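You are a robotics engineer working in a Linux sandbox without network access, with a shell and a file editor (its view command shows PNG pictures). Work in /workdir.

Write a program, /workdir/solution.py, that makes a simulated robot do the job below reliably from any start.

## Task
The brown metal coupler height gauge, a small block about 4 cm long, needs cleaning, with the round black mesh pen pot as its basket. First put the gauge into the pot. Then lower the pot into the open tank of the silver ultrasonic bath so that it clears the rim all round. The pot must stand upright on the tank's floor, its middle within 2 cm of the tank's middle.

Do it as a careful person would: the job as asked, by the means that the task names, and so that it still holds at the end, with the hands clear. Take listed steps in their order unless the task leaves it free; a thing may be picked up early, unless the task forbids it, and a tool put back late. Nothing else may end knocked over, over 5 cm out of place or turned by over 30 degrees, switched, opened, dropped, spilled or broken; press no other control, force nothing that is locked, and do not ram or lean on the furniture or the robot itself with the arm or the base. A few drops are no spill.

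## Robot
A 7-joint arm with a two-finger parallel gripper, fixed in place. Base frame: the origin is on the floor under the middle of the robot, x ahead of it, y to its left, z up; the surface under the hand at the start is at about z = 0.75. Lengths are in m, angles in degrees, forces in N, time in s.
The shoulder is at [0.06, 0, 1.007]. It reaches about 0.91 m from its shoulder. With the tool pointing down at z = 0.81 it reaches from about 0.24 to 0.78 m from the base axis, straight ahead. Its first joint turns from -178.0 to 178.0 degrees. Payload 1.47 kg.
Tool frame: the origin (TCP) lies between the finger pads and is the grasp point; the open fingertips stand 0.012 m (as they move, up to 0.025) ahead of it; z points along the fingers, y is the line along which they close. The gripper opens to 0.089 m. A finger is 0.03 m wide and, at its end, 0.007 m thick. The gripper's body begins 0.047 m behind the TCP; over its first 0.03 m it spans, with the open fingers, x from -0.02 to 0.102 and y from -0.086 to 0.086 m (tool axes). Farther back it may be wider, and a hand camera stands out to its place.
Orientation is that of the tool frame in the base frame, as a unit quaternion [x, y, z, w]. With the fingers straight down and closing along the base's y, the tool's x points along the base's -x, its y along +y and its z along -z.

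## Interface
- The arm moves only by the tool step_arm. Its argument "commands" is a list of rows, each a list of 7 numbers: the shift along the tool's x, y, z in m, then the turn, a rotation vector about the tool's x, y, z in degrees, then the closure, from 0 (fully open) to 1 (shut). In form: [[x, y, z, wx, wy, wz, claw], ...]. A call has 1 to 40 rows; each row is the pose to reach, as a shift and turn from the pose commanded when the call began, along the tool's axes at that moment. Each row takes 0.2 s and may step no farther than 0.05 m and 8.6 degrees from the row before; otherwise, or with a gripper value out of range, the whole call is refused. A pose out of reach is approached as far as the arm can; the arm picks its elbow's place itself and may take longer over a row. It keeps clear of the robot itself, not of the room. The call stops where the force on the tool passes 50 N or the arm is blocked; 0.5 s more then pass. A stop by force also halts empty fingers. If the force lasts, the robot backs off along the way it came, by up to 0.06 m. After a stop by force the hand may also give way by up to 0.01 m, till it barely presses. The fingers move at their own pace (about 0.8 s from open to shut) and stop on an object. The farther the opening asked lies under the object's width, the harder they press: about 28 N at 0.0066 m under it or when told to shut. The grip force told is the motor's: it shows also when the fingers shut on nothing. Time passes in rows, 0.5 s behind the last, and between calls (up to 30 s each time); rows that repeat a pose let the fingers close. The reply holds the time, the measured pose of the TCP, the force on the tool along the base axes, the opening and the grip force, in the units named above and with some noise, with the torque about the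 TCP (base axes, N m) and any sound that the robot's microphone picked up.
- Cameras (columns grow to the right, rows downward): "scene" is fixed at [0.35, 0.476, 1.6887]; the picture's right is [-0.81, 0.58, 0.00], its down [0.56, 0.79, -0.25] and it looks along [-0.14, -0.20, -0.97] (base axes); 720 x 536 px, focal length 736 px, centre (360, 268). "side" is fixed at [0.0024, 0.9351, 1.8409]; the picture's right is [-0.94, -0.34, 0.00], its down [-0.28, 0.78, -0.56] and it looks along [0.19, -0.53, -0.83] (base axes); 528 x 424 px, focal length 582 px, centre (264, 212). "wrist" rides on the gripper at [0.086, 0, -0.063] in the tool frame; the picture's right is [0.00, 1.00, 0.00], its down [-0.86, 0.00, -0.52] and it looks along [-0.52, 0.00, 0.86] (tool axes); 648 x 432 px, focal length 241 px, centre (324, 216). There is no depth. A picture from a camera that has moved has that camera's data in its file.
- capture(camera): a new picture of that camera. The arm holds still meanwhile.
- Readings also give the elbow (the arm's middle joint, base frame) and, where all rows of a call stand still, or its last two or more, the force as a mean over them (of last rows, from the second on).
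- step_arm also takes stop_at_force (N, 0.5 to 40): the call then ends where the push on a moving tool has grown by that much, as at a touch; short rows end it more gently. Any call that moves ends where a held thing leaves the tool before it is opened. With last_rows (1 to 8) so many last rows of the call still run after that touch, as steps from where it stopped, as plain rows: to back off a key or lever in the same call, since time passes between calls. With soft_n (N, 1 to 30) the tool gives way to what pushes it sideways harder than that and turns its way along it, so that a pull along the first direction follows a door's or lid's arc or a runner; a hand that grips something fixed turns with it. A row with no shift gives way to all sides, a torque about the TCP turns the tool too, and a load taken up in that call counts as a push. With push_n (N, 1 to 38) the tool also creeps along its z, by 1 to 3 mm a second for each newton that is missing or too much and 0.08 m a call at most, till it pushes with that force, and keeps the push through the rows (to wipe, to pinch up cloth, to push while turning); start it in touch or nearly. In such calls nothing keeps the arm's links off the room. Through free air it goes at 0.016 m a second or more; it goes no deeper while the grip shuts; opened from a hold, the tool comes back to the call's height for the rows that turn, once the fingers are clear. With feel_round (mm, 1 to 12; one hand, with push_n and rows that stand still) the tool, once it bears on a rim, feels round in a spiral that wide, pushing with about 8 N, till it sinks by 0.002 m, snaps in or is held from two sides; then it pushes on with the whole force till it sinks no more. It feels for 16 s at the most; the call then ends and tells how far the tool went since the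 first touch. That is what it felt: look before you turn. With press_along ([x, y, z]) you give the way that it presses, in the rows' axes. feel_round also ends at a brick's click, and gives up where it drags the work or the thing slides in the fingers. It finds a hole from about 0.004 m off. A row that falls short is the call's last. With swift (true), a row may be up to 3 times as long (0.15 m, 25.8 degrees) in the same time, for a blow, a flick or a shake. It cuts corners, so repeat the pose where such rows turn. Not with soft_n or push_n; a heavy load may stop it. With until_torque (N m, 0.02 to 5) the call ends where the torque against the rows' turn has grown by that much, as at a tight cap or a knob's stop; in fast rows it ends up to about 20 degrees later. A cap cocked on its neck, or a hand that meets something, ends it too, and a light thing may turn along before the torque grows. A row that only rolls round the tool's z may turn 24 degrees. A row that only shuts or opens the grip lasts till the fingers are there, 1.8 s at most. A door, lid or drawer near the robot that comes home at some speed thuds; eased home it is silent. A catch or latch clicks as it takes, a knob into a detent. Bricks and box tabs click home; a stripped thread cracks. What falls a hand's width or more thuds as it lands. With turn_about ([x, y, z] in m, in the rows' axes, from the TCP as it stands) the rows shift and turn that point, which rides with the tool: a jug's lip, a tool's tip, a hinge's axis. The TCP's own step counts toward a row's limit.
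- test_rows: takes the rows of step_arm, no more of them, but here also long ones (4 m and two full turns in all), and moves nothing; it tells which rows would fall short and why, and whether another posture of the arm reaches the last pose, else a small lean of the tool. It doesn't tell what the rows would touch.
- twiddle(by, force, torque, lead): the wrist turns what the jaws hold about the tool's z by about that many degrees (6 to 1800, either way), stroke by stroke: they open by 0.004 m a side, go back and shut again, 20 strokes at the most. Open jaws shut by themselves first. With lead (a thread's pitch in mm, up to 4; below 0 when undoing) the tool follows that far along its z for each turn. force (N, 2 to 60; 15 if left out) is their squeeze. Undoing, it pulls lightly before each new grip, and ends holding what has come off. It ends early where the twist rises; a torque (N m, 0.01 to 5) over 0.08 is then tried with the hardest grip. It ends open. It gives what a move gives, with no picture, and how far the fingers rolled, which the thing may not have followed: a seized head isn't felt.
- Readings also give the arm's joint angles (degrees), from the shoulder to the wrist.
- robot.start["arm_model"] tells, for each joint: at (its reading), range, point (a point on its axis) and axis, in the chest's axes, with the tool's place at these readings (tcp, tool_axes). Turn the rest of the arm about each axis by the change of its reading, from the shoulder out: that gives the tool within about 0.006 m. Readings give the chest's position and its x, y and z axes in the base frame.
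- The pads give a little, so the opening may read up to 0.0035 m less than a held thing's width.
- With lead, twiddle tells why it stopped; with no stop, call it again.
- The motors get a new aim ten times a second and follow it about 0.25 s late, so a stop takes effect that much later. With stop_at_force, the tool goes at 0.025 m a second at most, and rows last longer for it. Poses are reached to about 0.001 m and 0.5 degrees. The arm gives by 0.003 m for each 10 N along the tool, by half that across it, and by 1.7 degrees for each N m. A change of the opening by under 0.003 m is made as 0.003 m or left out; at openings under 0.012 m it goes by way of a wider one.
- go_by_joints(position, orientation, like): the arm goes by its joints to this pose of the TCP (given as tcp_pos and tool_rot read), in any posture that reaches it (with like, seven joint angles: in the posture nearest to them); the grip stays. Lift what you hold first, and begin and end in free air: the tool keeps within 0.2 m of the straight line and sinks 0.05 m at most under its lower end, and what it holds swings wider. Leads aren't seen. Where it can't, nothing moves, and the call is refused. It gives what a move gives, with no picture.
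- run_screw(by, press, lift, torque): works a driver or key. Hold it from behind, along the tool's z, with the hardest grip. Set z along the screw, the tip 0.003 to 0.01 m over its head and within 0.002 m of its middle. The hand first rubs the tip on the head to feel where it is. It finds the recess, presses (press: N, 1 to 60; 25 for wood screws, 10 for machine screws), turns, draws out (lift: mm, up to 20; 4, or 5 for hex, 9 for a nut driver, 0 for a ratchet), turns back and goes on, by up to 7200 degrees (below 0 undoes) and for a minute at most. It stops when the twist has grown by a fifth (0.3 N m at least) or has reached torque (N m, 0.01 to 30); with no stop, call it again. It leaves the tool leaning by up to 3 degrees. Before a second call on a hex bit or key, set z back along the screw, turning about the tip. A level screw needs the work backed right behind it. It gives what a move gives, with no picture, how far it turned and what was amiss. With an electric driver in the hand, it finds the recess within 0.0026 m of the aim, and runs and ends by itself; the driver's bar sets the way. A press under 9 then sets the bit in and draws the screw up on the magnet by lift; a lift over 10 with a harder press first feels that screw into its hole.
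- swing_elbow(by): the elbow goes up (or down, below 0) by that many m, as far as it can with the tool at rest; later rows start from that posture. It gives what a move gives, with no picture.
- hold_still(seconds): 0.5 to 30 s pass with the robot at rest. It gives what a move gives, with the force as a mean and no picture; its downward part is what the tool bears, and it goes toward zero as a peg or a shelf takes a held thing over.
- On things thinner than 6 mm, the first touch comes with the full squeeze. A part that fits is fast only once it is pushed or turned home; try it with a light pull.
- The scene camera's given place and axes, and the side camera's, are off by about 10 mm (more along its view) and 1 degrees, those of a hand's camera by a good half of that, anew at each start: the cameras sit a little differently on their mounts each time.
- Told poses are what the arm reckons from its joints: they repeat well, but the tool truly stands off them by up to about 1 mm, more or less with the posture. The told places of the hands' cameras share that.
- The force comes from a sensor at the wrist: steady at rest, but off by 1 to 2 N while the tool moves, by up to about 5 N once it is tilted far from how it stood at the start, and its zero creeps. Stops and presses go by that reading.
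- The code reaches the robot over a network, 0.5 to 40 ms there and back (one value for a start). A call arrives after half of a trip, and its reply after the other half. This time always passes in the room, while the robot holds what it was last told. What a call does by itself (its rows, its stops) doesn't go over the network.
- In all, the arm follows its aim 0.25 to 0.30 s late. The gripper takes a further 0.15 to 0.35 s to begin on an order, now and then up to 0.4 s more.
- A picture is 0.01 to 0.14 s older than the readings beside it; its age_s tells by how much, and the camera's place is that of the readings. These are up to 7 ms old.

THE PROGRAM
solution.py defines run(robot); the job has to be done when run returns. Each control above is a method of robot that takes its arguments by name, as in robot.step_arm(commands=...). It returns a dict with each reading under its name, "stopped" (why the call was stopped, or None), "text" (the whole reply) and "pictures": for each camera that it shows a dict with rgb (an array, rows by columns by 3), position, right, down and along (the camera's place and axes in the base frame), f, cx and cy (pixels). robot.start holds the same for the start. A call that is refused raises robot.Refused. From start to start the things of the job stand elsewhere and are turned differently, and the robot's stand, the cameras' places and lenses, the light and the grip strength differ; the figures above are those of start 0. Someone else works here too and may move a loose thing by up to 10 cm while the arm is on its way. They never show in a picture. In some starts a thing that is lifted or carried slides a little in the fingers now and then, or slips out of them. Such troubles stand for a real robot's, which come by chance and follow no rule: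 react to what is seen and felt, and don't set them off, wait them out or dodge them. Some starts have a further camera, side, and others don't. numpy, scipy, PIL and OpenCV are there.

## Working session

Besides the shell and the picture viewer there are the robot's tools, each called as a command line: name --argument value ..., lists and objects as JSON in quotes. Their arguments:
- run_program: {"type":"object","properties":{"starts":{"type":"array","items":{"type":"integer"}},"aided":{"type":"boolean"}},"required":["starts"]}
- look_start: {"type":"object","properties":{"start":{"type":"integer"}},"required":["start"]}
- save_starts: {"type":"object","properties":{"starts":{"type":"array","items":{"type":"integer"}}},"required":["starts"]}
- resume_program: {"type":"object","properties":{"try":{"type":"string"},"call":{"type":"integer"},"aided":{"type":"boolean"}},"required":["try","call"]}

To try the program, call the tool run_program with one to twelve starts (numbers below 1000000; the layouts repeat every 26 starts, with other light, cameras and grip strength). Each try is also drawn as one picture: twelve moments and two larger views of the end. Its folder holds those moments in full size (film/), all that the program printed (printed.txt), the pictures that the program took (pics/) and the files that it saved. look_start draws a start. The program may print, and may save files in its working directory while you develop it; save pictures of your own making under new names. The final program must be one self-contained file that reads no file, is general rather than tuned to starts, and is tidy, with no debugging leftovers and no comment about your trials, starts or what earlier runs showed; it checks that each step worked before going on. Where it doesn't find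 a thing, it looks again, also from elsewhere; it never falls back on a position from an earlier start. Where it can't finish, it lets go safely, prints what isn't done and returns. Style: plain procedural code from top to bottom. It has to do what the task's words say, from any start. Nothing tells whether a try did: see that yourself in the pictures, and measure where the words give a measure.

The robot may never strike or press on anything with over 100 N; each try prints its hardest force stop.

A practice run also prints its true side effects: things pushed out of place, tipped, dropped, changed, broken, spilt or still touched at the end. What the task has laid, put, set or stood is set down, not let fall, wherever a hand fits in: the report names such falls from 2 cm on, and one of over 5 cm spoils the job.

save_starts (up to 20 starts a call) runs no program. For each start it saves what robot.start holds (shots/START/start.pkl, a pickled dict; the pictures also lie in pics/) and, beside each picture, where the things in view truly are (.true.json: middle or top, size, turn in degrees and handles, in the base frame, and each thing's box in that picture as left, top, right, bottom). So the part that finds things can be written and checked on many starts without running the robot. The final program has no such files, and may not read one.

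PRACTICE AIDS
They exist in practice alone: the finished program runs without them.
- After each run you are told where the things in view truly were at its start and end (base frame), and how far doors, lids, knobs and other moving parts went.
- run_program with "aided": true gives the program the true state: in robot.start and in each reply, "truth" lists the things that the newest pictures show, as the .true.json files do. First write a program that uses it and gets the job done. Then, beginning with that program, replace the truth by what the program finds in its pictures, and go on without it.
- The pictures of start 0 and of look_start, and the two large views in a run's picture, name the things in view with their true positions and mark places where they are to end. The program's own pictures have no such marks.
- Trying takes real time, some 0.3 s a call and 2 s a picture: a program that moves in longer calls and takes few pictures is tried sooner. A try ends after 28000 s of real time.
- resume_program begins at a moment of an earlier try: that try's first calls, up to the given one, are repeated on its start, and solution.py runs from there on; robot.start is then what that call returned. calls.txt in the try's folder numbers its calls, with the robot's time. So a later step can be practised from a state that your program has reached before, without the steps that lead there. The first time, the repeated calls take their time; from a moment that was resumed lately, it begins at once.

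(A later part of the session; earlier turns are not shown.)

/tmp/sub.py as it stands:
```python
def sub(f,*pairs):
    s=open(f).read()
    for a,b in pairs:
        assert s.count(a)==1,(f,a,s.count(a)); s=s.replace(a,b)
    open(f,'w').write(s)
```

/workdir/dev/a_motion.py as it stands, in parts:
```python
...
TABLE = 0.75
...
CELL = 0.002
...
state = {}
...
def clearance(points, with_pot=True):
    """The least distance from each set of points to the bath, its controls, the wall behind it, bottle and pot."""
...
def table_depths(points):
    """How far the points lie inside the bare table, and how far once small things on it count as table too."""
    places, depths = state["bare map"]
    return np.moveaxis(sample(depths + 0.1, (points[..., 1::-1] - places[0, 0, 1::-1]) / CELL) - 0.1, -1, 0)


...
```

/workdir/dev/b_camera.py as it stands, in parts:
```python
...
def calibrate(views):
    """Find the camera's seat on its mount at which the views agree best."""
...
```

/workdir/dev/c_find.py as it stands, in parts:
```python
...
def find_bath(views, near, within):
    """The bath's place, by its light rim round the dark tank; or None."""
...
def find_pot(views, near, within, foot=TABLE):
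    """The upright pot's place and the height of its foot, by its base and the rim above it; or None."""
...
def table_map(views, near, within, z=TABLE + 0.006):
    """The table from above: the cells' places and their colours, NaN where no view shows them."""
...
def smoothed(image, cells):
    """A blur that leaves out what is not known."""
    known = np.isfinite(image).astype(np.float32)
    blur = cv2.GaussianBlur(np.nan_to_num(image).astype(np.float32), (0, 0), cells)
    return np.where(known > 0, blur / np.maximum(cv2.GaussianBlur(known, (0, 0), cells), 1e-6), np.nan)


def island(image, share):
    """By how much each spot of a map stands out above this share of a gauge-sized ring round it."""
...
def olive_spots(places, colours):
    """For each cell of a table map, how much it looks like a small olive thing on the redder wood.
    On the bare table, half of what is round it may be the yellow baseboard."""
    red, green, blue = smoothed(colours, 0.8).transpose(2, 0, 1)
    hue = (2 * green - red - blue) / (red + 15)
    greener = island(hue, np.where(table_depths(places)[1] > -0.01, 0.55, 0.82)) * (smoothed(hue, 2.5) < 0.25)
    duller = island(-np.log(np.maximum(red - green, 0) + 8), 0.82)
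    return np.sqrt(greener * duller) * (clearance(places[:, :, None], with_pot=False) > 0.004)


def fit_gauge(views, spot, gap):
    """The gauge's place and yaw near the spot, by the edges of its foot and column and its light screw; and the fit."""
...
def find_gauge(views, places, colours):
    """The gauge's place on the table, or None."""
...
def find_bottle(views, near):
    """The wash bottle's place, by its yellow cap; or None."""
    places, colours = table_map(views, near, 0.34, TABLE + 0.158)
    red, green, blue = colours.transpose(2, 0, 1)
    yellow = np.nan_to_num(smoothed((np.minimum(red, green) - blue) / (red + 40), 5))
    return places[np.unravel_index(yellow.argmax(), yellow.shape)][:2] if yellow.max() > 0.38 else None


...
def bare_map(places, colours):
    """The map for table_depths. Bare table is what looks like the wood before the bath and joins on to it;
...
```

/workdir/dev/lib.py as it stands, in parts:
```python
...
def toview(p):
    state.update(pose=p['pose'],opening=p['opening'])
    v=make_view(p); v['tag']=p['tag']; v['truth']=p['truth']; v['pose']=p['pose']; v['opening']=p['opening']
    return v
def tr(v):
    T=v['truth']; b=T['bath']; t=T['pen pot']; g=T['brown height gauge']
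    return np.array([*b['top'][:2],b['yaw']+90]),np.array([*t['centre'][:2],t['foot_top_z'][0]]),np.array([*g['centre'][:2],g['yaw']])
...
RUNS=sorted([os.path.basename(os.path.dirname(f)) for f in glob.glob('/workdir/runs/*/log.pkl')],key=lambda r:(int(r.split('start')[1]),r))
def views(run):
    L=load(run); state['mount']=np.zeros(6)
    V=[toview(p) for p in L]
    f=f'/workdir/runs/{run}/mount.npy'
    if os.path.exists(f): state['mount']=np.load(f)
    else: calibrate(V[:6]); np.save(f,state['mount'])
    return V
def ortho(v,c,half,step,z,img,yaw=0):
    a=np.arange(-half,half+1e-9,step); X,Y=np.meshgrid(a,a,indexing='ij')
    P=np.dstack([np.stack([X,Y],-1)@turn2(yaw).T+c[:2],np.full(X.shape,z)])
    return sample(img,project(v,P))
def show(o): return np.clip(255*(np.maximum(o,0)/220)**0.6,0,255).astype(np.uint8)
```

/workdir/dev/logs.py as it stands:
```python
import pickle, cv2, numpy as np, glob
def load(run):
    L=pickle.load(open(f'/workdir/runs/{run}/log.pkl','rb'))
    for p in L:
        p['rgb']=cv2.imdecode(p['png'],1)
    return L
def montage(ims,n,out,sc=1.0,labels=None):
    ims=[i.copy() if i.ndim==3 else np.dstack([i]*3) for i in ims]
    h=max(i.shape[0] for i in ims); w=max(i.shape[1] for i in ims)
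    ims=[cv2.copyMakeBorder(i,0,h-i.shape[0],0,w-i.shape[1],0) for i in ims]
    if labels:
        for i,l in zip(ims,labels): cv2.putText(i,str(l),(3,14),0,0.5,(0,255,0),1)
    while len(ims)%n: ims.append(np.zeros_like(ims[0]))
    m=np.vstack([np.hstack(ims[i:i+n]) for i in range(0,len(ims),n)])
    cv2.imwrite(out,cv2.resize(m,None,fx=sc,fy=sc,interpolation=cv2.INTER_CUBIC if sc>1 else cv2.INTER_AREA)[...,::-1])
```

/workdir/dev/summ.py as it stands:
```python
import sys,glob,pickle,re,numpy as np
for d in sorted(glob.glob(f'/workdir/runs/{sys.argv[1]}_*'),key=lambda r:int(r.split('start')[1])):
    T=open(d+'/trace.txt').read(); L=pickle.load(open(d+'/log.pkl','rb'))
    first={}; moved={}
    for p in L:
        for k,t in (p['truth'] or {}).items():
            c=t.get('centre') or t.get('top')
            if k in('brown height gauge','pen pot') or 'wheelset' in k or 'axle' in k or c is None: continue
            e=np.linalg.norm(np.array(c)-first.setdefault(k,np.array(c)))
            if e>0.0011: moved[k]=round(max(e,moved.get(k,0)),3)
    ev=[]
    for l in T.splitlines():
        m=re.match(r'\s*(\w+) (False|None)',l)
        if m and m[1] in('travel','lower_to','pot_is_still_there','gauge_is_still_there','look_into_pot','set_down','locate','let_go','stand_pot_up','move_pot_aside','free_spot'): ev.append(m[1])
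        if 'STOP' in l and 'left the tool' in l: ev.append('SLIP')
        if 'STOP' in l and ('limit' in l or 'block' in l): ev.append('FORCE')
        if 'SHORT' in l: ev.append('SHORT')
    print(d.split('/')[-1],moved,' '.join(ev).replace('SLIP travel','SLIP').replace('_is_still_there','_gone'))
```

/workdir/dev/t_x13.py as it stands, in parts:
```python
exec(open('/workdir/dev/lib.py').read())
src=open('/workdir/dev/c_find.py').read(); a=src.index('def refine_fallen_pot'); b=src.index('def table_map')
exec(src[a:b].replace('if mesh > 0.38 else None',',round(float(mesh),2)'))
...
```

```bash
cd /workdir; python dev/summ.py 047; grep -E "find_bath|STOP|grip |_grip|free_spot|truth g|gone|look_into|locate|SHORT|THUD" runs/047_start90/trace.txt | cut -c1-165 | head -90
```

```text
047_start82 {} SLIP SLIP SLIP SLIP SLIP set_down move_pot_aside SLIP SLIP SLIP stand_pot_up SLIP set_down stand_pot_up SLIP set_down stand_pot_up stand_pot_up stand_pot_up
047_start83 {} gauge_gone
047_start84 {} 
047_start85 {} 
047_start86 {} SLIP SLIP
047_start87 {} 
047_start88 {} 
047_start89 {} pot_gone
047_start90 {'ultrasonic bath timer knob': np.float64(0.026), 'ultrasonic bath power button': np.float64(0.027), 'ultrasonic bath cord': np.float64(0.009), 'bath': np.float64(0.024), 'ultrasonic bath': np.float64(0.024)} SLIP SLIP travel SLIP SLIP
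047_start91 {} SLIP
  find_bath [0.496, 0.465, -0.25] | t21 [0.269, 0.44, 1.1, -169.331, -0.082, -0.353] 0.0336 F 0.2 j [53, 12, 0, 54] 
locate True | t21 [0.269, 0.44, 1.1, -169.331, -0.082, -0.353] 0.0336 F 0.2 j [53, 12, 0, 54] 
      truth g [0.398, 0.669, 0.756] 148.0 0 p [0.34, 0.396, 0.799] 0
look_into_pot {..} | t33 [0.275, 0.38, 0.945, -165.047, 14.543, 3.995] 0.0336 F 0.0 j [54, 11, -13, 58] 
  narrow_grip ([0.397, 0.664, 0.783, -29.5, 15.369, 2.794],0.016) | t33 [0.275, 0.38, 0.945, -165.047, 14.543, 3.995] 0.0336 F 0.0 j [54, 11, -13, 58] 
      truth g [0.398, 0.669, 0.756] 148.0 0 p [0.34, 0.396, 0.799] 0
      truth g [0.398, 0.669, 0.756] 148.0 0 p [0.34, 0.396, 0.799] 0
      grip True | t54 [0.396, 0.664, 0.783, -29.699, 15.149, 2.879] 0.0104 F 12.2 j [60, 14, -30, -71] 
   STOP stopped in row 8: the held thing left the tool; the commanded pose is now the measured one [0.396, 0.665, 0.91, -29.363, 15.714, 4.2] [-0.2, -0.1, 0.0]
  grip False | t57 [0.396, 0.665, 0.91, -29.505, 15.73, 4.183] 0.0 F 21.6 j [61, 16, -28, -76] 
      truth g [0.439, 0.684, 0.757] 27.0 125 p [0.34, 0.396, 0.799] 0
look_into_pot {..} | t62 [0.358, 0.33, 0.945, -75.172, -4.022, 14.547] 0.0 F 21.0 j [27, 15, 20, -75] 
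  find_bath [0.496, 0.464, -0.25] | t84 [0.27, 0.44, 1.1, -169.673, -0.01, 0.114] 0.034 F 0.0 j [51, 14, 0, 55] 
locate True | t84 [0.27, 0.44, 1.1, -169.673, -0.01, 0.114] 0.034 F 0.0 j [51, 14, 0, 55] 
  narrow_grip ([0.435, 0.682, 0.784, 14.5, 16.175, 9.348],0.002) | t84 [0.27, 0.44, 1.1, -169.673, -0.01, 0.114] 0.034 F 0.0 j [51, 14, 0, 55] 
  fetching_grip ([0.43, 0.684, 0.779, -179.5, 49.998, 0.436],0.012) | t84 [0.27, 0.44, 1.1, -169.673, -0.01, 0.114] 0.034 F 0.0 j [51, 14, 0, 55] 
      truth g [0.439, 0.684, 0.757] 27.0 125 p [0.34, 0.396, 0.799] 0
      truth g [0.439, 0.684, 0.757] 27.0 125 p [0.34, 0.396, 0.799] 0
      grip True | t109 [0.43, 0.685, 0.78, -179.494, 50.049, 1.049] 0.012 F 11.8 j [75, -6, -52, 101] 
   STOP stopped in row 17: the held thing left the tool; the commanded pose is now the measured one [0.366, 0.481, 0.995, -52.303, 14.848, 0.775] [-0.7, 0.3, 0.1]
   THUD
  grip False | t120 [0.366, 0.481, 0.994, -52.407, 14.792, 0.659] 0.0 F 20.8 j [38, 27, -22, -55] 
      truth g [0.397, 0.589, 0.756] -93.0 0 p [0.34, 0.396, 0.799] 0
look_into_pot {..} | t123 [0.373, 0.338, 0.945, -60.006, -7.548, 13.112] 0.0 F 21.1 j [22, 19, 19, -90] 
  find_bath [0.496, 0.464, -0.25] | t144 [0.27, 0.44, 1.1, -169.788, 0.0, 0.0] 0.034 F 0.1 j [47, 18, -1, 55] 
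locate True | t144 [0.27, 0.44, 1.1, -169.788, 0.0, 0.0] 0.034 F 0.1 j [47, 18, -1, 55] 
  narrow_grip ([0.397, 0.591, 0.779, -99.5, 0.0, 0.0],-0.014) | t144 [0.27, 0.44, 1.1, -169.788, 0.0, 0.0] 0.034 F 0.1 j [47, 18, -1, 55] 
  fetching_grip ([0.383, 0.595, 0.778, -199.5, 51.845, -18.359],0.008) | t144 [0.27, 0.44, 1.1, -169.788, 0.0, 0.0] 0.034 F 0.1 j [47, 18, -1, 55] 
      truth g [0.397, 0.589, 0.756] -93.0 0 p [0.34, 0.396, 0.799] 0
      truth g [0.397, 0.589, 0.756] -93.0 0 p [0.34, 0.396, 0.799] 0
      grip False | t169 [0.376, 0.602, 0.784, -199.179, 51.823, -17.089] 0.0 F 21.6 j [76, 4, -60, 124] 
      truth g [0.4, 0.583, 0.756] -71.0 4 p [0.34, 0.396, 0.799] 0
look_into_pot {..} | t176 [0.275, 0.414, 0.945, -195.411, 14.294, -4.021] 0.0516 F 0.0 j [56, 13, -18, 94] 
  find_bath [0.496, 0.464, 0.5] | t204 [0.27, 0.44, 1.1, -169.331, 0.103, 0.125] 0.0336 F 0.1 j [66, -1, 0, 54] 
locate True | t204 [0.27, 0.44, 1.1, -169.331, 0.103, 0.125] 0.0336 F 0.1 j [66, -1, 0, 54] 
  narrow_grip ([0.399, 0.586, 0.779, -252.0, 0.0, 0.0],-0.014) | t204 [0.27, 0.44, 1.1, -169.331, 0.103, 0.125] 0.0336 F 0.1 j [66, -1, 0, 54] 
  fetching_grip ([0.386, 0.591, 0.778, -204.0, 50.245, -22.371],0.005) | t204 [0.27, 0.44, 1.1, -169.331, 0.103, 0.125] 0.0336 F 0.1 j [66, -1, 0, 54] 
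      truth g [0.4, 0.583, 0.756] -71.0 4 p [0.34, 0.396, 0.799] 0
      truth g [0.4, 0.583, 0.756] -71.0 4 p [0.34, 0.396, 0.799] 0
      grip False | t228 [0.38, 0.596, 0.782, -203.91, 50.23, -21.469] 0.0 F 22.1 j [85, -16, -41, 119] 
      truth g [0.402, 0.575, 0.756] -80.0 1 p [0.34, 0.396, 0.799] 0
look_into_pot {..} | t236 [0.282, 0.43, 0.946, -210.176, 12.937, -7.655] 0.0516 F 0.1 j [78, -10, -16, 106] 
  find_bath [0.499, 0.454, 2.0] | t263 [0.27, 0.44, 1.1, -169.445, 0.342, 0.032] 0.034 F 0.0 j [78, -14, 0, 54] 
locate True | t263 [0.27, 0.44, 1.1, -169.445, 0.342, 0.032] 0.034 F 0.0 j [78, -14, 0, 54] 
  narrow_grip ([0.402, 0.577, 0.779, -83.0, 0.0, 0.0],-0.014) | t263 [0.27, 0.44, 1.1, -169.445, 0.342, 0.032] 0.034 F 0.0 j [78, -14, 0, 54] 
  fetching_grip ([0.389, 0.583, 0.778, -209.0, 48.104, -26.665],0.006) | t263 [0.27, 0.44, 1.1, -169.445, 0.342, 0.032] 0.034 F 0.0 j [78, -14, 0, 54] 
      truth g [0.402, 0.575, 0.756] -80.0 1 p [0.34, 0.396, 0.799] 0
      truth g [0.402, 0.575, 0.756] -80.0 1 p [0.34, 0.396, 0.799] 0
      grip True | t290 [0.38, 0.593, 0.782, -208.792, 48.045, -25.487] 0.0124 F 0.1 j [88, -25, -28, 116] 
  grip False | t298 [0.378, 0.532, 0.971, -152.283, 35.166, -19.509] 0.0 F 23.0 j [84, -16, -31, 51] 
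      truth g [0.402, 0.573, 0.756] -77.0 0 p [0.34, 0.396, 0.799] 0
look_into_pot {..} | t301 [0.282, 0.363, 0.945, -150.301, 12.779, 7.433] 0.0 F 23.3 j [80, -18, -18, 45] 
  find_bath [0.506, 0.451, -0.25] | t328 [0.27, 0.441, 1.099, -169.902, 0.134, -0.218] 0.034 F 0.2 j [52, 12, -1, 55] 
locate True | t328 [0.27, 0.441, 1.099, -169.902, 0.134, -0.218] 0.034 F 0.2 j [52, 12, -1, 55] 
  narrow_grip ([0.401, 0.575, 0.779, -257.0, 0.0, 0.0],-0.014) | t328 [0.27, 0.441, 1.099, -169.902, 0.134, -0.218] 0.034 F 0.2 j [52, 12, -1, 55] 
  fetching_grip ([0.397, 0.576, 0.779, -17.0, 28.689, -8.771],0.005) | t328 [0.27, 0.441, 1.099, -169.902, 0.134, -0.218] 0.034 F 0.2 j [52, 12, -1, 55] 
      truth g [0.402, 0.573, 0.756] -77.0 0 p [0.34, 0.396, 0.799] 0
      truth g [0.402, 0.573, 0.756] -77.0 0 p [0.34, 0.396, 0.799] 0
      grip True | t358 [0.391, 0.584, 0.784, -16.528, 28.486, -7.065] 0.0104 F 7.1 j [58, 15, -49, -68] 
   STOP stopped in row 5: the held thing left the tool; the commanded pose is now the measured one [0.392, 0.579, 0.861, -16.88, 28.039, -8.377] [-1.4, 0.5, 0.6]
  grip False | t362 [0.39, 0.58, 0.86, -16.88, 28.056, -8.263] 0.0 F 11.0 j [58, 17, -45, -73] 
      truth g [0.396, 0.58, 0.756] -19.0 0 p [0.34, 0.396, 0.799] 0
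look_into_pot {..} | t366 [0.375, 0.338, 0.946, -60.163, -7.608, 12.774] 0.0 F 10.6 j [23, 17, 18, -89] 
  find_bath [0.507, 0.444, 1.5] | t388 [0.27, 0.44, 1.1, -169.559, 0.093, 0.239] 0.034 F 0.0 j [48, 17, -1, 54] 
locate True | t388 [0.27, 0.44, 1.1, -169.559, 0.093, 0.239] 0.034 F 0.0 j [48, 17, -1, 54] 
  narrow_grip ([0.388, 0.579, 0.784, -35.5, 20.461, -2.311],0.004) | t388 [0.27, 0.44, 1.1, -169.559, 0.093, 0.239] 0.034 F 0.0 j [48, 17, -1, 54] 
  fetching_grip ([0.389, 0.582, 0.779, -25.5, 27.078, -12.915],0.016) | t388 [0.27, 0.44, 1.1, -169.559, 0.093, 0.239] 0.034 F 0.0 j [48, 17, -1, 54] 
      truth g [0.396, 0.58, 0.756] -19.0 0 p [0.34, 0.396, 0.799] 0
      truth g [0.396, 0.58, 0.756] -19.0 0 p [0.34, 0.396, 0.799] 0
      grip True | t420 [0.389, 0.582, 0.78, -25.341, 26.765, -13.025] 0.0228 F 10.0 j [58, 20, -50, -62] 
   STOP stopped in row 5: the held thing left the tool; the commanded pose is now the measured one [0.388, 0.583, 0.851, -25.341, 26.656, -13.002] [-0.6, -0.5, -0.1]
  grip False | t423 [0.388, 0.583, 0.851, -25.341, 26.791, -12.912] 0.0 F 20.6 j [58, 21, -47, -66] 
      truth g [0.397, 0.579, 0.756] -23.0 0 p [0.34, 0.396, 0.799] 0
look_into_pot {..} | t427 [0.386, 0.35, 0.945, -44.911, -10.525, 10.315] 0.0 F 20.3 j [14, 27, 15, -101] 
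  find_bath [0.507, 0.444, 1.5] | t450 [0.27, 0.44, 1.1, -169.217, 0.011, -0.114] 0.034 F 0.0 j [52, 12, -1, 54] 
locate True | t450 [0.27, 0.44, 1.1, -169.217, 0.011, -0.114] 0.034 F 0.0 j [52, 12, -1, 54] 
  narrow_grip ([0.389, 0.579, 0.784, -38.5, 20.312, -3.379],0.004) | t450 [0.27, 0.44, 1.1, -169.217, 0.011, -0.114] 0.034 F 0.0 j [52, 12, -1, 54] 
  fetching_grip ([0.39, 0.582, 0.779, -28.5, 26.365, -14.315],0.016) | t450 [0.27, 0.44, 1.1, -169.217, 0.011, -0.114] 0.034 F 0.0 j [52, 12, -1, 54] 
      truth g [0.397, 0.579, 0.756] -23.0 0 p [0.34, 0.396, 0.799] 0
      truth g [0.397, 0.579, 0.756] -23.0 0 p [0.34, 0.396, 0.799] 0
      grip True | t482 [0.39, 0.582, 0.779, -28.533, 26.371, -14.361] 0.0228 F 10.0 j [62, 14, -44, -62] 
      truth g [0.336, 0.399, 0.875] -24.0 30 p [0.34, 0.396, 0.799] 0
      truth g [0.332, 0.402, 0.76] -31.0 0 p [0.34, 0.396, 0.799] 0
look_into_pot {..} | t500 [0.373, 0.339, 0.944, -59.906, -7.266, 12.943] 0.03 F 0.1 j [25, 16, 18, -89] 
    pot_grip ([0.341, 0.395, 0.827, 1.5, 0.0, 0.0],0.023) | t500 [0.373, 0.339, 0.944, -59.906, -7.266, 12.943] 0.03 F 0.1 j [25, 16, 18, -89] 
      truth g [0.332, 0.402, 0.76] -31.0 0 p [0.34, 0.396, 0.799] 0
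      grip True | t516 [0.34, 0.396, 0.827, 1.604, -0.002, 0.115] 0.078 F 11.9 j [33, 22, -9, -121] 
      truth g [0.498, 0.451, 0.977] -34.0 0 p [0.506, 0.445, 1.015] 0
  find_bath [0.508, 0.444, 1.75] | t523 [0.507, 0.445, 1.049, 1.604, -0.002, 0.115] 0.0772 F 9.9 j [34, 21, -12, -131] 
   STOP stopped in row 11: the force on the tool changed by as much as was asked; the commanded pose now lie [0.507, 0.443, 0.893, 1.604, -0.002, 0.115] [-0.1, 0.4, 
```

```bash
cd /workdir; grep -E "^[a-z]|STOP.*left|_grip|free_spot|truth g|SHORT" runs/047_start82/trace.txt | cut -c1-120 | uniq | awk '{ if ($1=="truth") { if ($0==last) next; last=$0 }; print }' | sed 's/| t\([0-9]*\).*/t\1/' | head -150
```

```text
locate True t20
      truth g [0.241, 0.703, 0.756] -104.0 0 p [0.284, 0.395, 0.799] 0
look_into_pot {..} t32
pot_holds_gauge False t32
  narrow_grip ([0.24, 0.704, 0.781, -102.5, 1.299, 5.858],0.021) t32
   STOP stopped in row 4: the held thing left the tool; the commanded pose is now the measured one [0.284, 0.394, 0.894,
put_gauge_in_pot None t57
      truth g [0.235, 0.447, 0.756] -158.0 0 p [0.284, 0.395, 0.799] 0
look_into_pot {..} t61
pot_holds_gauge False t61
locate True t84
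  narrow_grip ([0.234, 0.452, 0.784, -176.0, 18.654, -8.72],-0.002) t84
  fetching_grip ([0.236, 0.449, 0.777, -34.0, 8.29, -5.592],0.010) t84
   STOP stopped in row 5: the held thing left the tool; the commanded pose is now the measured one [0.237, 0.449, 0.849,
put_gauge_in_pot None t116
      truth g [0.219, 0.444, 0.756] 145.0 0 p [0.284, 0.395, 0.799] 0
look_into_pot {..} t120
pot_holds_gauge False t120
locate True t141
  narrow_grip ([0.223, 0.446, 0.78, -36.0, -5.878, -8.09],0.007) t141
  fetching_grip ([0.218, 0.443, 0.778, -186.0, 19.89, -2.091],0.009) t141
   STOP stopped in row 4: the held thing left the tool; the commanded pose is now the measured one [0.218, 0.444, 0.846,
put_gauge_in_pot None t168
      truth g [0.217, 0.445, 0.761] 170.0 21 p [0.284, 0.395, 0.799] 0
look_into_pot {..} t170
pot_holds_gauge False t170
locate True t196
  narrow_grip ([0.216, 0.444, 0.783, -180.5, 17.999, -0.157],0.011) t196
   STOP stopped in row 7: the held thing left the tool; the commanded pose is now the measured one [0.217, 0.444, 0.893,
put_gauge_in_pot None t222
      truth g [0.264, 0.467, 0.757] 41.0 125 p [0.284, 0.395, 0.799] 0
look_into_pot {..} t224
pot_holds_gauge False t224
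locate True t252
  narrow_grip ([0.258, 0.474, 0.784, -127.0, -2.846, -20.394],0.005) t252
  fetching_grip ([0.259, 0.47, 0.777, -59.0, 5.15, -8.572],0.018) t252
  free_spot [0.269, 0.653, 0.777, -59.0, 5.15, -8.572] t282
put_gauge_in_pot None t298
      truth g [0.273, 0.648, 0.757] 40.0 125 p [0.284, 0.395, 0.799] 0
look_into_pot {..} t302
pot_holds_gauge False t302
locate True t386
  narrow_grip ([0.265, 0.343, 0.784, -179.5, 17.912, 10.157],-0.022) t386
  fetching_grip ([0.268, 0.345, 0.778, -107.5, 6.014, 19.074],-0.001) t386
      pot_grip ([0.284, 0.395, 0.827, 0.5, 0.0, 0.0],0.014) t386
    free_spot [0.258, 0.58, 0.827, 0.5, 0.0, 0.0] t415
   STOP stopped in row 6: the held thing left the tool; the commanded pose is now the measured one [0.284, 0.398, 0.897,
put_gauge_in_pot None t418
locate True t438
      truth g [0.273, 0.648, 0.757] 40.0 125 p [0.29, 0.412, 0.799] 0
look_into_pot {..} t450
pot_holds_gauge False t450
locate True t574
  narrow_grip ([0.267, 0.649, 0.779, -146.5, 0.0, 0.0],0.044) t574
   STOP stopped in row 21: the held thing left the tool; the commanded pose is now the measured one [0.277, 0.536, 0.893
put_gauge_in_pot None t604
      truth g [0.259, 0.498, 0.756] -57.0 180 p [0.29, 0.412, 0.799] 0
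look_into_pot {..} t608
pot_holds_gauge False t608
locate True t630
  narrow_grip ([0.257, 0.502, 0.779, -56.0, 0.0, 0.0],0.014) t630
      truth g [0.294, 0.413, 0.876] 0.0 180 p [0.29, 0.412, 0.799] 0
put_gauge_in_pot None t671
      truth g [0.293, 0.412, 0.76] -3.0 180 p [0.29, 0.412, 0.799] 0
look_into_pot {..} t676
pot_holds_gauge True t676
    pot_grip ([0.29, 0.412, 0.827, -0.25, 7.0, -0.031],0.019) t676
   STOP stopped in row 5: the held thing left the tool; the commanded pose is now the measured one [0.289, 0.413, 0.904,
lower_pot_into_tank None t695
locate True t715
      truth g [0.294, 0.411, 0.76] -8.0 180 p [0.29, 0.412, 0.799] 0
look_into_pot {..} t724
pot_holds_gauge True t724
    pot_grip ([0.291, 0.411, 0.827, -0.25, 7.0, -0.031],0.018) t724
   STOP stopped in row 9: the held thing left the tool; the commanded pose is now the measured one [0.291, 0.413, 0.97, 
lower_pot_into_tank None t748
locate True t768
      truth g [0.263, 0.499, 0.767] 14.0 122 p [0.242, 0.527, 0.789] 90
  fallen_grip ([0.236, 0.548, 0.794, -254.0, 4.135, -14.419],0.021) t781
  free_spot [0.246, 0.511, 0.794, -90.25, 0.065, 15.0] t801
stand_pot_up None t821
locate True t845
      truth g [0.241, 0.57, 0.764] 175.0 126 p [0.247, 0.532, 0.789] 90
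  fallen_grip ([0.244, 0.496, 0.793, -269.346, 8.808, 33.83],0.012) t857
  free_spot [0.303, 0.688, 0.835, -171.333, 55.361, 8.438] t878
   STOP stopped in row 6: the held thing left the tool; the commanded pose is now the measured one [0.244, 0.496, 0.883,
stand_pot_up None t882
locate True t917
      truth g [0.25, 0.561, 0.763] 169.0 126 p [0.251, 0.523, 0.789] 90
  fallen_grip ([0.247, 0.502, 0.794, -98.0, 2.088, 14.854],0.021) t928
  free_spot [0.246, 0.511, 0.794, -90.25, 0.065, 15.0] t947
   STOP stopped in row 5: the held thing left the tool; the commanded pose is now the measured one [0.248, 0.503, 0.875,
stand_pot_up None t951
locate True t974
      truth g [0.246, 0.554, 0.763] 170.0 126 p [0.247, 0.516, 0.789] 90
  fallen_grip ([0.245, 0.496, 0.794, -96.0, 1.568, 14.918],0.026) t986
  free_spot [0.246, 0.499, 0.794, -90.25, 0.065, 15.0] t1004
stand_pot_up None t1017
locate True t1041
      truth g [0.242, 0.557, 0.763] 175.0 126 p [0.247, 0.519, 0.789] 90
  fallen_grip ([0.246, 0.483, 0.793, -270.0, -0.0, 34.0],0.010) t1053
  free_spot [0.243, 0.522, 0.835, -220.0, 42.898, -35.996] t1074
stand_pot_up None t1090
locate True t1121
      truth g [0.262, 0.502, 0.761] -138.0 125 p [0.246, 0.52, 0.799] 0
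look_into_pot {..} t1130
pot_holds_gauge True t1130
    pot_grip ([0.248, 0.52, 0.827, -0.25, 0.0, 0.0],0.032) t1130
      truth g [0.456, 0.433, 0.983] -137.0 126 p [0.442, 0.451, 1.02] 1
lower_pot_into_tank None t1166
      truth g [0.458, 0.435, 0.821] -135.0 125 p [0.442, 0.452, 0.859] 0
look_into_pot {..} t1170
```

```bash
cd /workdir; cat > dev/t_y4.py <<'EOF'
exec(open('/workdir/dev/lib.py').read())
run='047_start82'; V=views(run)
idx=[i for i,v in enumerate(V) if v['tag']=='survey'][::6]
ims=[];labs=[]
for k in idx:
    S=V[k:k+6]; mid=S[0]['pose'][:2]+[0.07,0.10]
    g=tr(S[-1])[2]
    if g[1]<0.64 or g[1]>0.66: continue
    state.update(pot=None,fallen=None,bottle=None)
    state['bath']=find_bath(S,mid,0.3)
    state['pot']=find_pot(S,mid,0.3)
    places,col=table_map(S,mid,0.3)
    state['bottle']=find_bottle(S,mid); state['bare map']=bare_map(places,col)
    ol=olive_spots(places,col)
    near=np.linalg.norm(places[...,:2]-g[:2],axis=-1)<0.02
    print(k,mid,'true',g,'olive',ol[near].max().round(3),ol[~near].max().round(3),'fit',fit_gauge(S,g,0.002),'found',find_gauge(S,places,col))
    im=show(np.nan_to_num(col)); i,j=np.unravel_index(np.linalg.norm(places[...,:2]-g[:2],axis=-1).argmin(),ol.shape)
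    ims.append(cv2.resize(im[i-40:i+40,j-40:j+40],(320,320))); labs.append(str(k))
    if len(ims)==1:
        for v in S: ims.append(show(ortho(v,g,0.04,0.00025,TABLE+0.006,v['rgb']))[:320,:320]); labs.append('view')
montage(ims,5,'m.png',labels=labs)
EOF
python dev/t_y4.py
```

```text
46 [0.3294 0.5198] true [ 0.273  0.648 40.   ] olive 0.082 0.087 fit (array([ 0.2725,  0.6445, 51.    ]), np.float32(0.3449757)) found None
52 [0.3298 0.5895] true [ 0.273  0.648 40.   ] olive 0.144 0.143 fit (array([   0.2835,    0.652 , -142.5   ]), np.float32(0.3182766)) found None
58 [0.3303 0.3996] true [ 0.273  0.648 40.   ] olive 0.07 0.12 fit (array([ 0.272,  0.644, 51.   ]), np.float32(0.3979896)) found [   0.2698    0.3476 -179.    ]
65 [0.3301 0.52  ] true [ 0.273  0.648 40.   ] olive 0.047 0.082 fit (array([ 0.2725,  0.644 , 49.5   ]), np.float32(0.32593605)) found None
72 [0.3298 0.5203] true [ 0.273  0.648 40.   ] olive 0.07 0.087 fit (array([ 0.272,  0.644, 52.5  ]), np.float32(0.32926705)) found None
78 [0.3297 0.5897] true [ 0.273  0.648 40.   ] olive 0.112 0.125 fit (array([   0.2835,    0.652 , -141.    ]), np.float32(0.32971436)) found None
84 [0.3294 0.3996] true [ 0.273  0.648 40.   ] olive 0.052 0.133 fit (array([ 0.2715,  0.6435, 51.5   ]), np.float32(0.4105643)) found None
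90 [0.1906 0.5504] true [ 0.273  0.648 40.   ] olive 0.162 0.063 fit (array([ 0.267 ,  0.6485, 33.5   ]), np.float32(0.3220606)) found [ 0.2671  0.6484 33.5   ]
```

View /workdir/m.png

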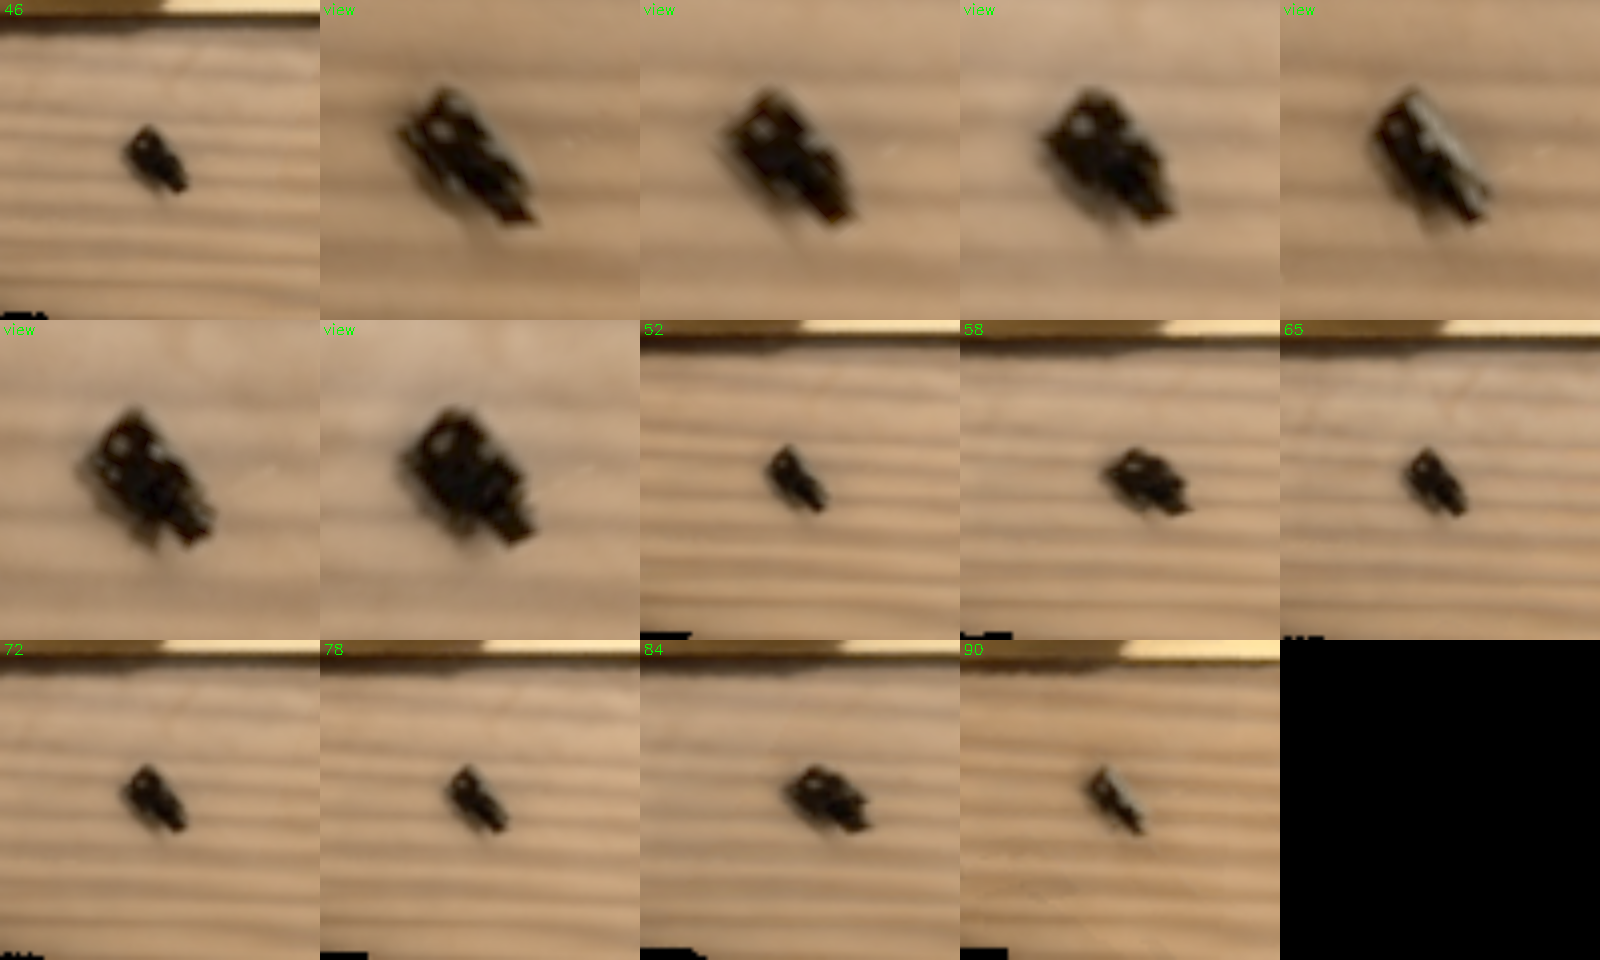

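```bash
cd /workdir; cat > dev/t_y5.py <<'EOF'
exec(open('/workdir/dev/lib.py').read())
os.makedirs('/tmp/sv',exist_ok=True)
part=int(sys.argv[1])
for n,run in enumerate([r for r in RUNS if int(r[:3])>=13]):
    if n%2!=part: continue
    L=load(run); f=f'/workdir/runs/{run}/mount.npy'
    if len(L)<6 or not L[5]['truth']: continue
    state['mount']=np.zeros(6)
    if os.path.exists(f): state['mount']=np.load(f)
    else: calibrate([toview(p) for p in L[:6]]); np.save(f,state['mount'])
    idx=[i for i,p in enumerate(L) if p['tag']=='survey'][::6]; seen=[]
    for k in idx:
        if k+6>len(L) or any(p['tag']!='survey' for p in L[k:k+6]): continue
        T=L[k+5]['truth']
        if 'brown height gauge' not in T or 'pen pot' not in T or 'bath' not in T: continue
        mid=L[k]['pose'][:2]+[0.07,0.10]
        key=(*np.round(T['brown height gauge']['centre'][:2],2),*np.round(T['pen pot']['centre'][:2],2),*np.round(mid,1))
        if key in seen: continue
        seen.append(key)
        out=f'/tmp/sv/{run}_{k}.pkl'
        if os.path.exists(out): continue
        S=[toview(p) for p in L[k:k+6]]; b,p,g=tr(S[-1])
        state.update(bottle=None,fallen=None,pot=None,bath=np.array([b[0],b[1],(b[2]+90)%180-90]))
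        if T['pen pot'].get('tilt',0)<20: state['pot']=p if p[2]<0.76 else None
        else: state['fallen']=np.array([*p[:2],0])
        places,col=table_map(S,mid,0.3)
        state['bottle']=find_bottle(S,mid); bm=bare_map(places,col)
        pickle.dump(dict(run=run,k=k,mid=mid,col=col.astype(np.float16),depth=bm[1].astype(np.float16),st={q:state[q] for q in('bath','pot','fallen','bottle','mount')},g=g,T=T['brown height gauge'],p=p),open(out,'wb'))
EOF
(OMP_NUM_THREADS=1 python dev/t_y5.py 0 & OMP_NUM_THREADS=1 python dev/t_y5.py 1; wait); ls /tmp/sv | wc -l; du -sh /tmp/sv
```

```text
312
271M	/tmp/sv
```

```bash
cd /workdir; cat > dev/t_y6.py <<'EOF'
exec(open('/workdir/dev/lib.py').read())
os.makedirs('/tmp/sv2',exist_ok=True)
part=int(sys.argv[1])
for f in sorted(glob.glob('/tmp/sv/*.pkl'))[part::2]:
    D=pickle.load(open(f,'rb')); state.update(D['st'])
    axis=np.arange(-0.3,0.3+CELL/2,CELL); mid=D['mid']
    places=np.stack(np.meshgrid(mid[0]+axis,mid[1]+axis,[TABLE+0.006],indexing='ij'),-1)[:,:,0]
    state['bare map']=(places,D['depth'].astype(np.float32)); colours=D['col'].astype(np.float32)
    red, green, blue = smoothed(colours, 0.8).transpose(2, 0, 1)
    hue = (2 * green - red - blue) / (red + 15); filled=table_depths(places)[1]
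    greener = island(hue, np.where(filled > -0.01, 0.55, 0.82)) * (smoothed(hue, 2.5) < 0.25)
    duller = island(-np.log(np.maximum(red - green, 0) + 8), 0.82)
    darker = island(-np.log(green + 15), 0.82)
    ok=clearance(places[:, :, None], with_pot=False) > 0.004
    D.pop('col'); D.update({k:v.astype(np.float16) for k,v in dict(greener=greener,duller=duller,darker=darker,ok=ok,filled=filled).items()})
    pickle.dump(D,open(f.replace('/sv/','/sv2/'),'wb'))
EOF
(OMP_NUM_THREADS=1 python dev/t_y6.py 0 & OMP_NUM_THREADS=1 python dev/t_y6.py 1; wait)
cat > dev/t_y7.py <<'EOF'
import pickle,glob,numpy as np
np.set_printoptions(precision=3,suppress=True,linewidth=190)
DS=[pickle.load(open(f,'rb')) for f in sorted(glob.glob('/tmp/sv2/*.pkl'))]
axis=np.arange(-0.3,0.301,0.002)
def ev(name,fn,n=7):
    T=[];F=[]
    for D in DS:
        X,Y=np.meshgrid(D['mid'][0]+axis,D['mid'][1]+axis,indexing='ij')
        m=fn(*[D[k].astype(np.float32) for k in('greener','duller','darker','filled')])*D['ok']
        d=np.hypot(X-D['g'][0],Y-D['g'][1]); inpot=np.linalg.norm(D['g'][:2]-D['p'][:2])<0.042 or D['st']['fallen'] is not None
        if D['st']['fallen'] is not None: continue
        if not inpot: T.append((m[d<0.014].max(),D['run'],D['k']))
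        mm=m*(d>0.035); i=np.unravel_index(mm.argmax(),m.shape); F.append((mm.max(),D['run'],D['k'],round(X[i],2),round(Y[i],2)))
    T.sort();F.sort(reverse=True)
    print('==',name,len(T),len(F)); print(' true low',[(round(float(t[0]),2),t[1][:3]+t[1][9:],t[2]) for t in T[:n]]); print(' false top',[(round(float(t[0]),2),t[1][:3]+t[1][9:],t[2],float(t[3]),float(t[4])) for t in F[:n]]); print(' pct',np.percentile([t[0] for t in T],[2,5,10,50]),np.percentile([t[0] for t in F],[50,90,95,98]))
if __name__=='__main__':
    ev('now',lambda g,u,k,f:np.sqrt(g*u))
    ev('dark bare',lambda g,u,k,f:np.sqrt(k*u)*(f>0))
    ev('dull bare',lambda g,u,k,f:u*(f>0))
    for c in (0.03,0.06,0.1):
        ev(f'mix {c}',lambda g,u,k,f:np.sqrt((g+c*k*(f>0))*u))
EOF
python dev/t_y7.py
```

```text
== now 175 225
 true low [(0.05, '04782', 65), (0.05, '04782', 84), (0.07, '04782', 58), (0.08, '04782', 46), (0.11, '04782', 78), (0.14, '02614', 19), (0.14, '04782', 52)]
 false top [(0.22, '01331', 0, 0.08, 0.5), (0.18, '04782', 52, 0.09, 0.32), (0.17, '04790', 10, 0.58, 0.74), (0.17, '04790', 0, 0.58, 0.74), (0.16, '04790', 28, 0.57, 0.74), (0.16, '03070', 56, 0.5, 0.7), (0.15, '04070', 133, 0.51, 0.7)]
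 pct [0.097 0.166 0.194 0.241] [0.08  0.121 0.131 0.162]
== dark bare 175 225
 true low [(0.14, '02614', 19), (0.16, '04782', 19), (0.2, '02859', 10), (0.31, '04179', 10), (0.41, '02854', 19), (0.43, '02863', 0), (0.43, '02437', 0)]
 false top [(0.74, '04179', 0, 0.28, 0.49), (0.71, '02345', 0, 0.23, 0.46), (0.71, '01327', 0, 0.29, 0.5), (0.71, '04179', 10, 0.3, 0.51), (0.69, '02437', 11, 0.35, 0.56), (0.68, '04175', 0, 0.27, 0.43), (0.68, '03070', 0, 0.26, 0.47)]
 pct [0.359 0.447 0.506 0.685] [0.487 0.618 0.655 0.686]
== dull bare 175 225
 true low [(0.27, '02614', 19), (0.37, '02859', 10), (0.37, '04179', 10), (0.39, '04782', 19), (0.53, '02343', 10), (0.56, '02729', 0), (0.56, '02437', 0)]
 false top [(0.63, '04782', 52, 0.09, 0.32), (0.61, '02037', 0, 0.29, 0.54), (0.61, '04179', 0, 0.28, 0.49), (0.57, '02863', 11, 0.33, 0.46), (0.56, '02345', 0, 0.23, 0.46), (0.56, '04179', 10, 0.3, 0.51), (0.56, '03070', 0, 0.26, 0.47)]
 pct [0.457 0.561 0.613 0.728] [0.406 0.5   0.54  0.562]
== mix 0.03 175 225
 true low [(0.14, '02614', 19), (0.19, '04179', 10), (0.19, '04175', 11), (0.19, '04179', 0), (0.2, '02859', 10), (0.2, '04782', 19), (0.21, '02350', 26)]
 false top [(0.22, '01331', 0, 0.08, 0.5), (0.19, '04782', 52, 0.09, 0.32), (0.17, '04790', 10, 0.58, 0.74), (0.17, '04790', 0, 0.58, 0.74), (0.16, '04790', 28, 0.57, 0.74), (0.16, '03070', 56, 0.5, 0.7), (0.15, '04070', 133, 0.51, 0.7)]
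 pct [0.195 0.21  0.221 0.261] [0.099 0.122 0.132 0.162]
== mix 0.06 175 225
 true low [(0.14, '02614', 19), (0.19, '04179', 10), (0.2, '02859', 10), (0.21, '04782', 19), (0.22, '04179', 0), (0.22, '02729', 0), (0.23, '02629', 43)]
 false top [(0.22, '01331', 0, 0.08, 0.5), (0.2, '04782', 52, 0.09, 0.32), (0.18, '04179', 0, 0.28, 0.49), (0.17, '02345', 0, 0.23, 0.46), (0.17, '01327', 0, 0.29, 0.5), (0.17, '04790', 10, 0.58, 0.74), (0.17, '04179', 10, 0.3, 0.51)]
 pct [0.211 0.231 0.246 0.287] [0.123 0.154 0.166 0.174]
== mix 0.1 175 225
 true low [(0.14, '02614', 19), (0.2, '04179', 10), (0.21, '02859', 10), (0.21, '04782', 19), (0.24, '02629', 43), (0.24, '02629', 55), (0.24, '02729', 0)]
 false top [(0.23, '04179', 0, 0.28, 0.49), (0.23, '02345', 0, 0.23, 0.46), (0.22, '01327', 0, 0.29, 0.5), (0.22, '04179', 10, 0.3, 0.51), (0.22, '02437', 11, 0.35, 0.56), (0.22, '01331', 0, 0.08, 0.5), (0.22, '04175', 0, 0.27, 0.43)]
 pct [0.223 0.248 0.271 0.318] [0.155 0.197 0.21  0.217]
```

```bash
cd /workdir; cat > /tmp/e.py <<'EOF'
exec(open('/tmp/sub.py').read())
sub('dev/c_find.py',('''    On the bare table, half of what is round it may be the yellow baseboard."""
    red, green, blue = smoothed(colours, 0.8).transpose(2, 0, 1)
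    hue = (2 * green - red - blue) / (red + 15)
    greener = island(hue, np.where(table_depths(places)[1] > -0.01, 0.55, 0.82)) * (smoothed(hue, 2.5) < 0.25)
    duller = island(-np.log(np.maximum(red - green, 0) + 8), 0.82)
    return np.sqrt(greener * duller) * (''','''    On the bare table it may look all black, and half of what is round it may be the yellow baseboard."""
    red, green, blue = smoothed(colours, 0.8).transpose(2, 0, 1)
    hue, depth = (2 * green - red - blue) / (red + 15), table_depths(places)[1]
    greener = island(hue, np.where(depth > -0.01, 0.55, 0.82)) * (smoothed(hue, 2.5) < 0.25)
    darker = island(-np.log(green + 15), 0.82) * (depth > 0)
    duller = island(-np.log(np.maximum(red - green, 0) + 8), 0.82)
    return np.sqrt((greener + darker / 30) * duller) * ('''))
EOF
python /tmp/e.py
cat > dev/t_y8.py <<'EOF'
exec(open('/workdir/dev/lib.py').read())
part=int(sys.argv[1]); last=None; R=[]
fs=sorted(glob.glob('/tmp/sv/*.pkl')); fs=fs[:len(fs)//2] if part==0 else fs[len(fs)//2:]
for f in fs:
    D=pickle.load(open(f,'rb'))
    if D['st']['fallen'] is not None: continue
    if D['run']!=last: L=load(D['run']); last=D['run']
    state.update(D['st']); S=[toview(p) for p in L[D['k']:D['k']+6]]
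    axis=np.arange(-0.3,0.3+CELL/2,CELL); mid=D['mid']
    places=np.stack(np.meshgrid(mid[0]+axis,mid[1]+axis,[TABLE+0.006],indexing='ij'),-1)[:,:,0]
    state['bare map']=(places,D['depth'].astype(np.float32)); colours=D['col'].astype(np.float32)
    olive=olive_spots(places,colours); C=[]
    for _ in range(6):
        spot, strength = places[np.unravel_index(olive.argmax(), olive.shape)], olive.max()
        olive[np.linalg.norm(places - spot, axis=-1) < 0.025] = 0
        gauge, fit = fit_gauge(S, spot, 0.002)
        C.append((float(strength),float(fit),gauge,float(table_depths(np.array([[*gauge[:2],0]]))[1][0])))
    R.append((D['run'],D['k'],D['g'],D['p'],D['T'].get('tilt'),C))
pickle.dump(R,open(f'/tmp/cand{part}.pkl','wb'))
EOF
(OMP_NUM_THREADS=1 python dev/t_y8.py 0 & OMP_NUM_THREADS=1 python dev/t_y8.py 1; wait)
cat > dev/t_y9.py <<'EOF'
import pickle,numpy as np
R=pickle.load(open('/tmp/cand0.pkl','rb'))+pickle.load(open('/tmp/cand1.pkl','rb'))
T=[];F=[];M=[]
for run,k,g,p,tilt,C in R:
    inpot=np.linalg.norm(g[:2]-p[:2])<0.042
    t=[(min(s,0.2)*f,s,f) for s,f,q,d in C if np.linalg.norm(q[:2]-g[:2])<0.015]
    fl=[(min(s,0.2)*f,s,f,q[0],q[1],d) for s,f,q,d in C if np.linalg.norm(q[:2]-g[:2])>=0.015]
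    if not inpot: T.append((max(t) if t else (0,0,0),run,k,tilt)); M.append((T[-1][0][0]-max(fl)[0],run,k))
    F.append((max(fl),run,k,inpot))
r=lambda x:[round(float(a),3) for a in x]
for t in sorted(T)[:10]: print('T',r(t[0]),t[1:])
for t in sorted(F,reverse=True)[:12]: print('F',r(t[0]),t[1:])
print([(round(m[0],3),m[1],m[2]) for m in sorted(M)[:6]])
EOF
python dev/t_y9.py
```

```text
T [0.062, 0.225, 0.311] ('047_start82', 90, 125)
T [0.063, 0.229, 0.315] ('026_start29', 19, 125)
T [0.063, 0.231, 0.317] ('047_start82', 52, 125)
T [0.065, 0.23, 0.326] ('047_start82', 65, 125)
T [0.066, 0.225, 0.331] ('047_start82', 78, 125)
T [0.067, 0.211, 0.334] ('047_start82', 37, 125)
T [0.069, 0.239, 0.345] ('047_start82', 46, 125)
T [0.075, 0.223, 0.374] ('023_start50', 19, 125)
T [0.077, 0.235, 0.386] ('026_start29', 25, 125)
T [0.078, 0.143, 0.545] ('026_start14', 19, 0)
F [0.059, 0.13, 0.453, 0.3, 0.638, 0.081] ('041_start79', 42, np.True_)
F [0.055, 0.106, 0.518, 0.151, 0.337, 0.003] ('023_start44', 10, np.False_)
F [0.053, 0.125, 0.427, 0.212, 0.698, 0.014] ('047_start82', 10, np.False_)
F [0.053, 0.121, 0.44, 0.27, 0.348, -0.016] ('047_start82', 58, np.False_)
F [0.052, 0.19, 0.274, 0.087, 0.323, 0.036] ('047_start82', 52, np.False_)
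F [0.052, 0.105, 0.492, 0.148, 0.286, -0.002] ('041_start78', 0, np.False_)
F [0.052, 0.141, 0.366, 0.326, 0.656, -0.003] ('030_start73', 33, np.True_)
F [0.052, 0.109, 0.475, 0.148, 0.285, 0.002] ('013_start26', 0, np.False_)
F [0.051, 0.126, 0.403, 0.261, 0.701, 0.013] ('023_start50', 19, np.False_)
F [0.051, 0.113, 0.45, 0.146, 0.653, -0.004] ('038_start70', 26, np.True_)
F [0.05, 0.116, 0.436, 0.148, 0.294, -0.005] ('013_start26', 60, np.False_)
F [0.05, 0.122, 0.405, 0.147, 0.664, -0.004] ('038_start70', 7, np.True_)
[(0.012, '047_start82', 52), (0.02, '026_start29', 19), (0.021, '047_start82', 78), (0.021, '047_start82', 65), (0.024, '047_start82', 37), (0.024, '023_start50', 19)]
```

```bash
cd /workdir; cat > dev/t_y10.py <<'EOF'
import pickle,numpy as np
R=pickle.load(open('/tmp/cand0.pkl','rb'))+pickle.load(open('/tmp/cand1.pkl','rb'))
def ev(fn):
    T=[];F=[]
    for run,k,g,p,tilt,C in R:
        inpot=np.linalg.norm(g[:2]-p[:2])<0.042
        t=[fn(s,f) for s,f,q,d in C if np.linalg.norm(q[:2]-g[:2])<0.015]
        F.append(max(fn(s,f) for s,f,q,d in C if np.linalg.norm(q[:2]-g[:2])>=0.015))
        if not inpot: T.append(max(t))
    return np.sort(T)[:4].round(4),np.sort(F)[-4:].round(4)
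for cap in (0.2,0.22,0.25):
    for a in (0,0.05,0.07):
        for b in (0,0.1):
            print(cap,a,b,*ev(lambda s,f:(min(s,cap)-a)*(f-b)))
EOF
python dev/t_y10.py
```

```text
0.2 0 0 [0.0622 0.063  0.0635 0.0652] [0.0532 0.0535 0.0549 0.0587]
0.2 0 0.1 [0.0422 0.043  0.0435 0.0452] [0.0411 0.0413 0.0443 0.0457]
0.2 0.05 0 [0.0466 0.0473 0.0476 0.0489] [0.0327 0.0334 0.0361 0.0383]
0.2 0.05 0.1 [0.0316 0.0323 0.0326 0.0339] [0.0242 0.0243 0.0246 0.0281]
0.2 0.07 0 [0.04   0.0404 0.041  0.0413] [0.0264 0.027  0.0271 0.0328]
0.2 0.07 0.1 [0.0274 0.028  0.0283 0.0294] [0.018  0.0189 0.0208 0.0211]
0.22 0 0 [0.0684 0.0693 0.0698 0.0704] [0.0532 0.0535 0.0549 0.0587]
0.22 0 0.1 [0.0464 0.0473 0.0478 0.0493] [0.0411 0.0413 0.0443 0.0457]
0.22 0.05 0 [0.0508 0.0528 0.0536 0.0537] [0.0334 0.0338 0.0361 0.0383]
0.22 0.05 0.1 [0.0358 0.0366 0.037  0.0376] [0.0242 0.0243 0.0246 0.0281]
0.22 0.07 0 [0.04   0.0466 0.047  0.0473] [0.027  0.0271 0.0297 0.0328]
0.22 0.07 0.1 [0.0316 0.0323 0.0326 0.0326] [0.018  0.0189 0.0208 0.0211]
0.25 0 0 [0.0701 0.0704 0.0722 0.0734] [0.0532 0.0535 0.0549 0.0587]
0.25 0 0.1 [0.0475 0.0493 0.0493 0.0503] [0.0411 0.0413 0.0443 0.0457]
0.25 0.05 0 [0.0508 0.0537 0.0545 0.0564] [0.0334 0.0338 0.0361 0.0383]
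0.25 0.05 0.1 [0.037  0.0376 0.0385 0.0394] [0.0242 0.0243 0.0246 0.0281]
0.25 0.07 0 [0.04   0.047  0.0483 0.0501] [0.027  0.0271 0.0297 0.0328]
0.25 0.07 0.1 [0.0326 0.0328 0.0329 0.0342] [0.018  0.0189 0.0208 0.0211]
```

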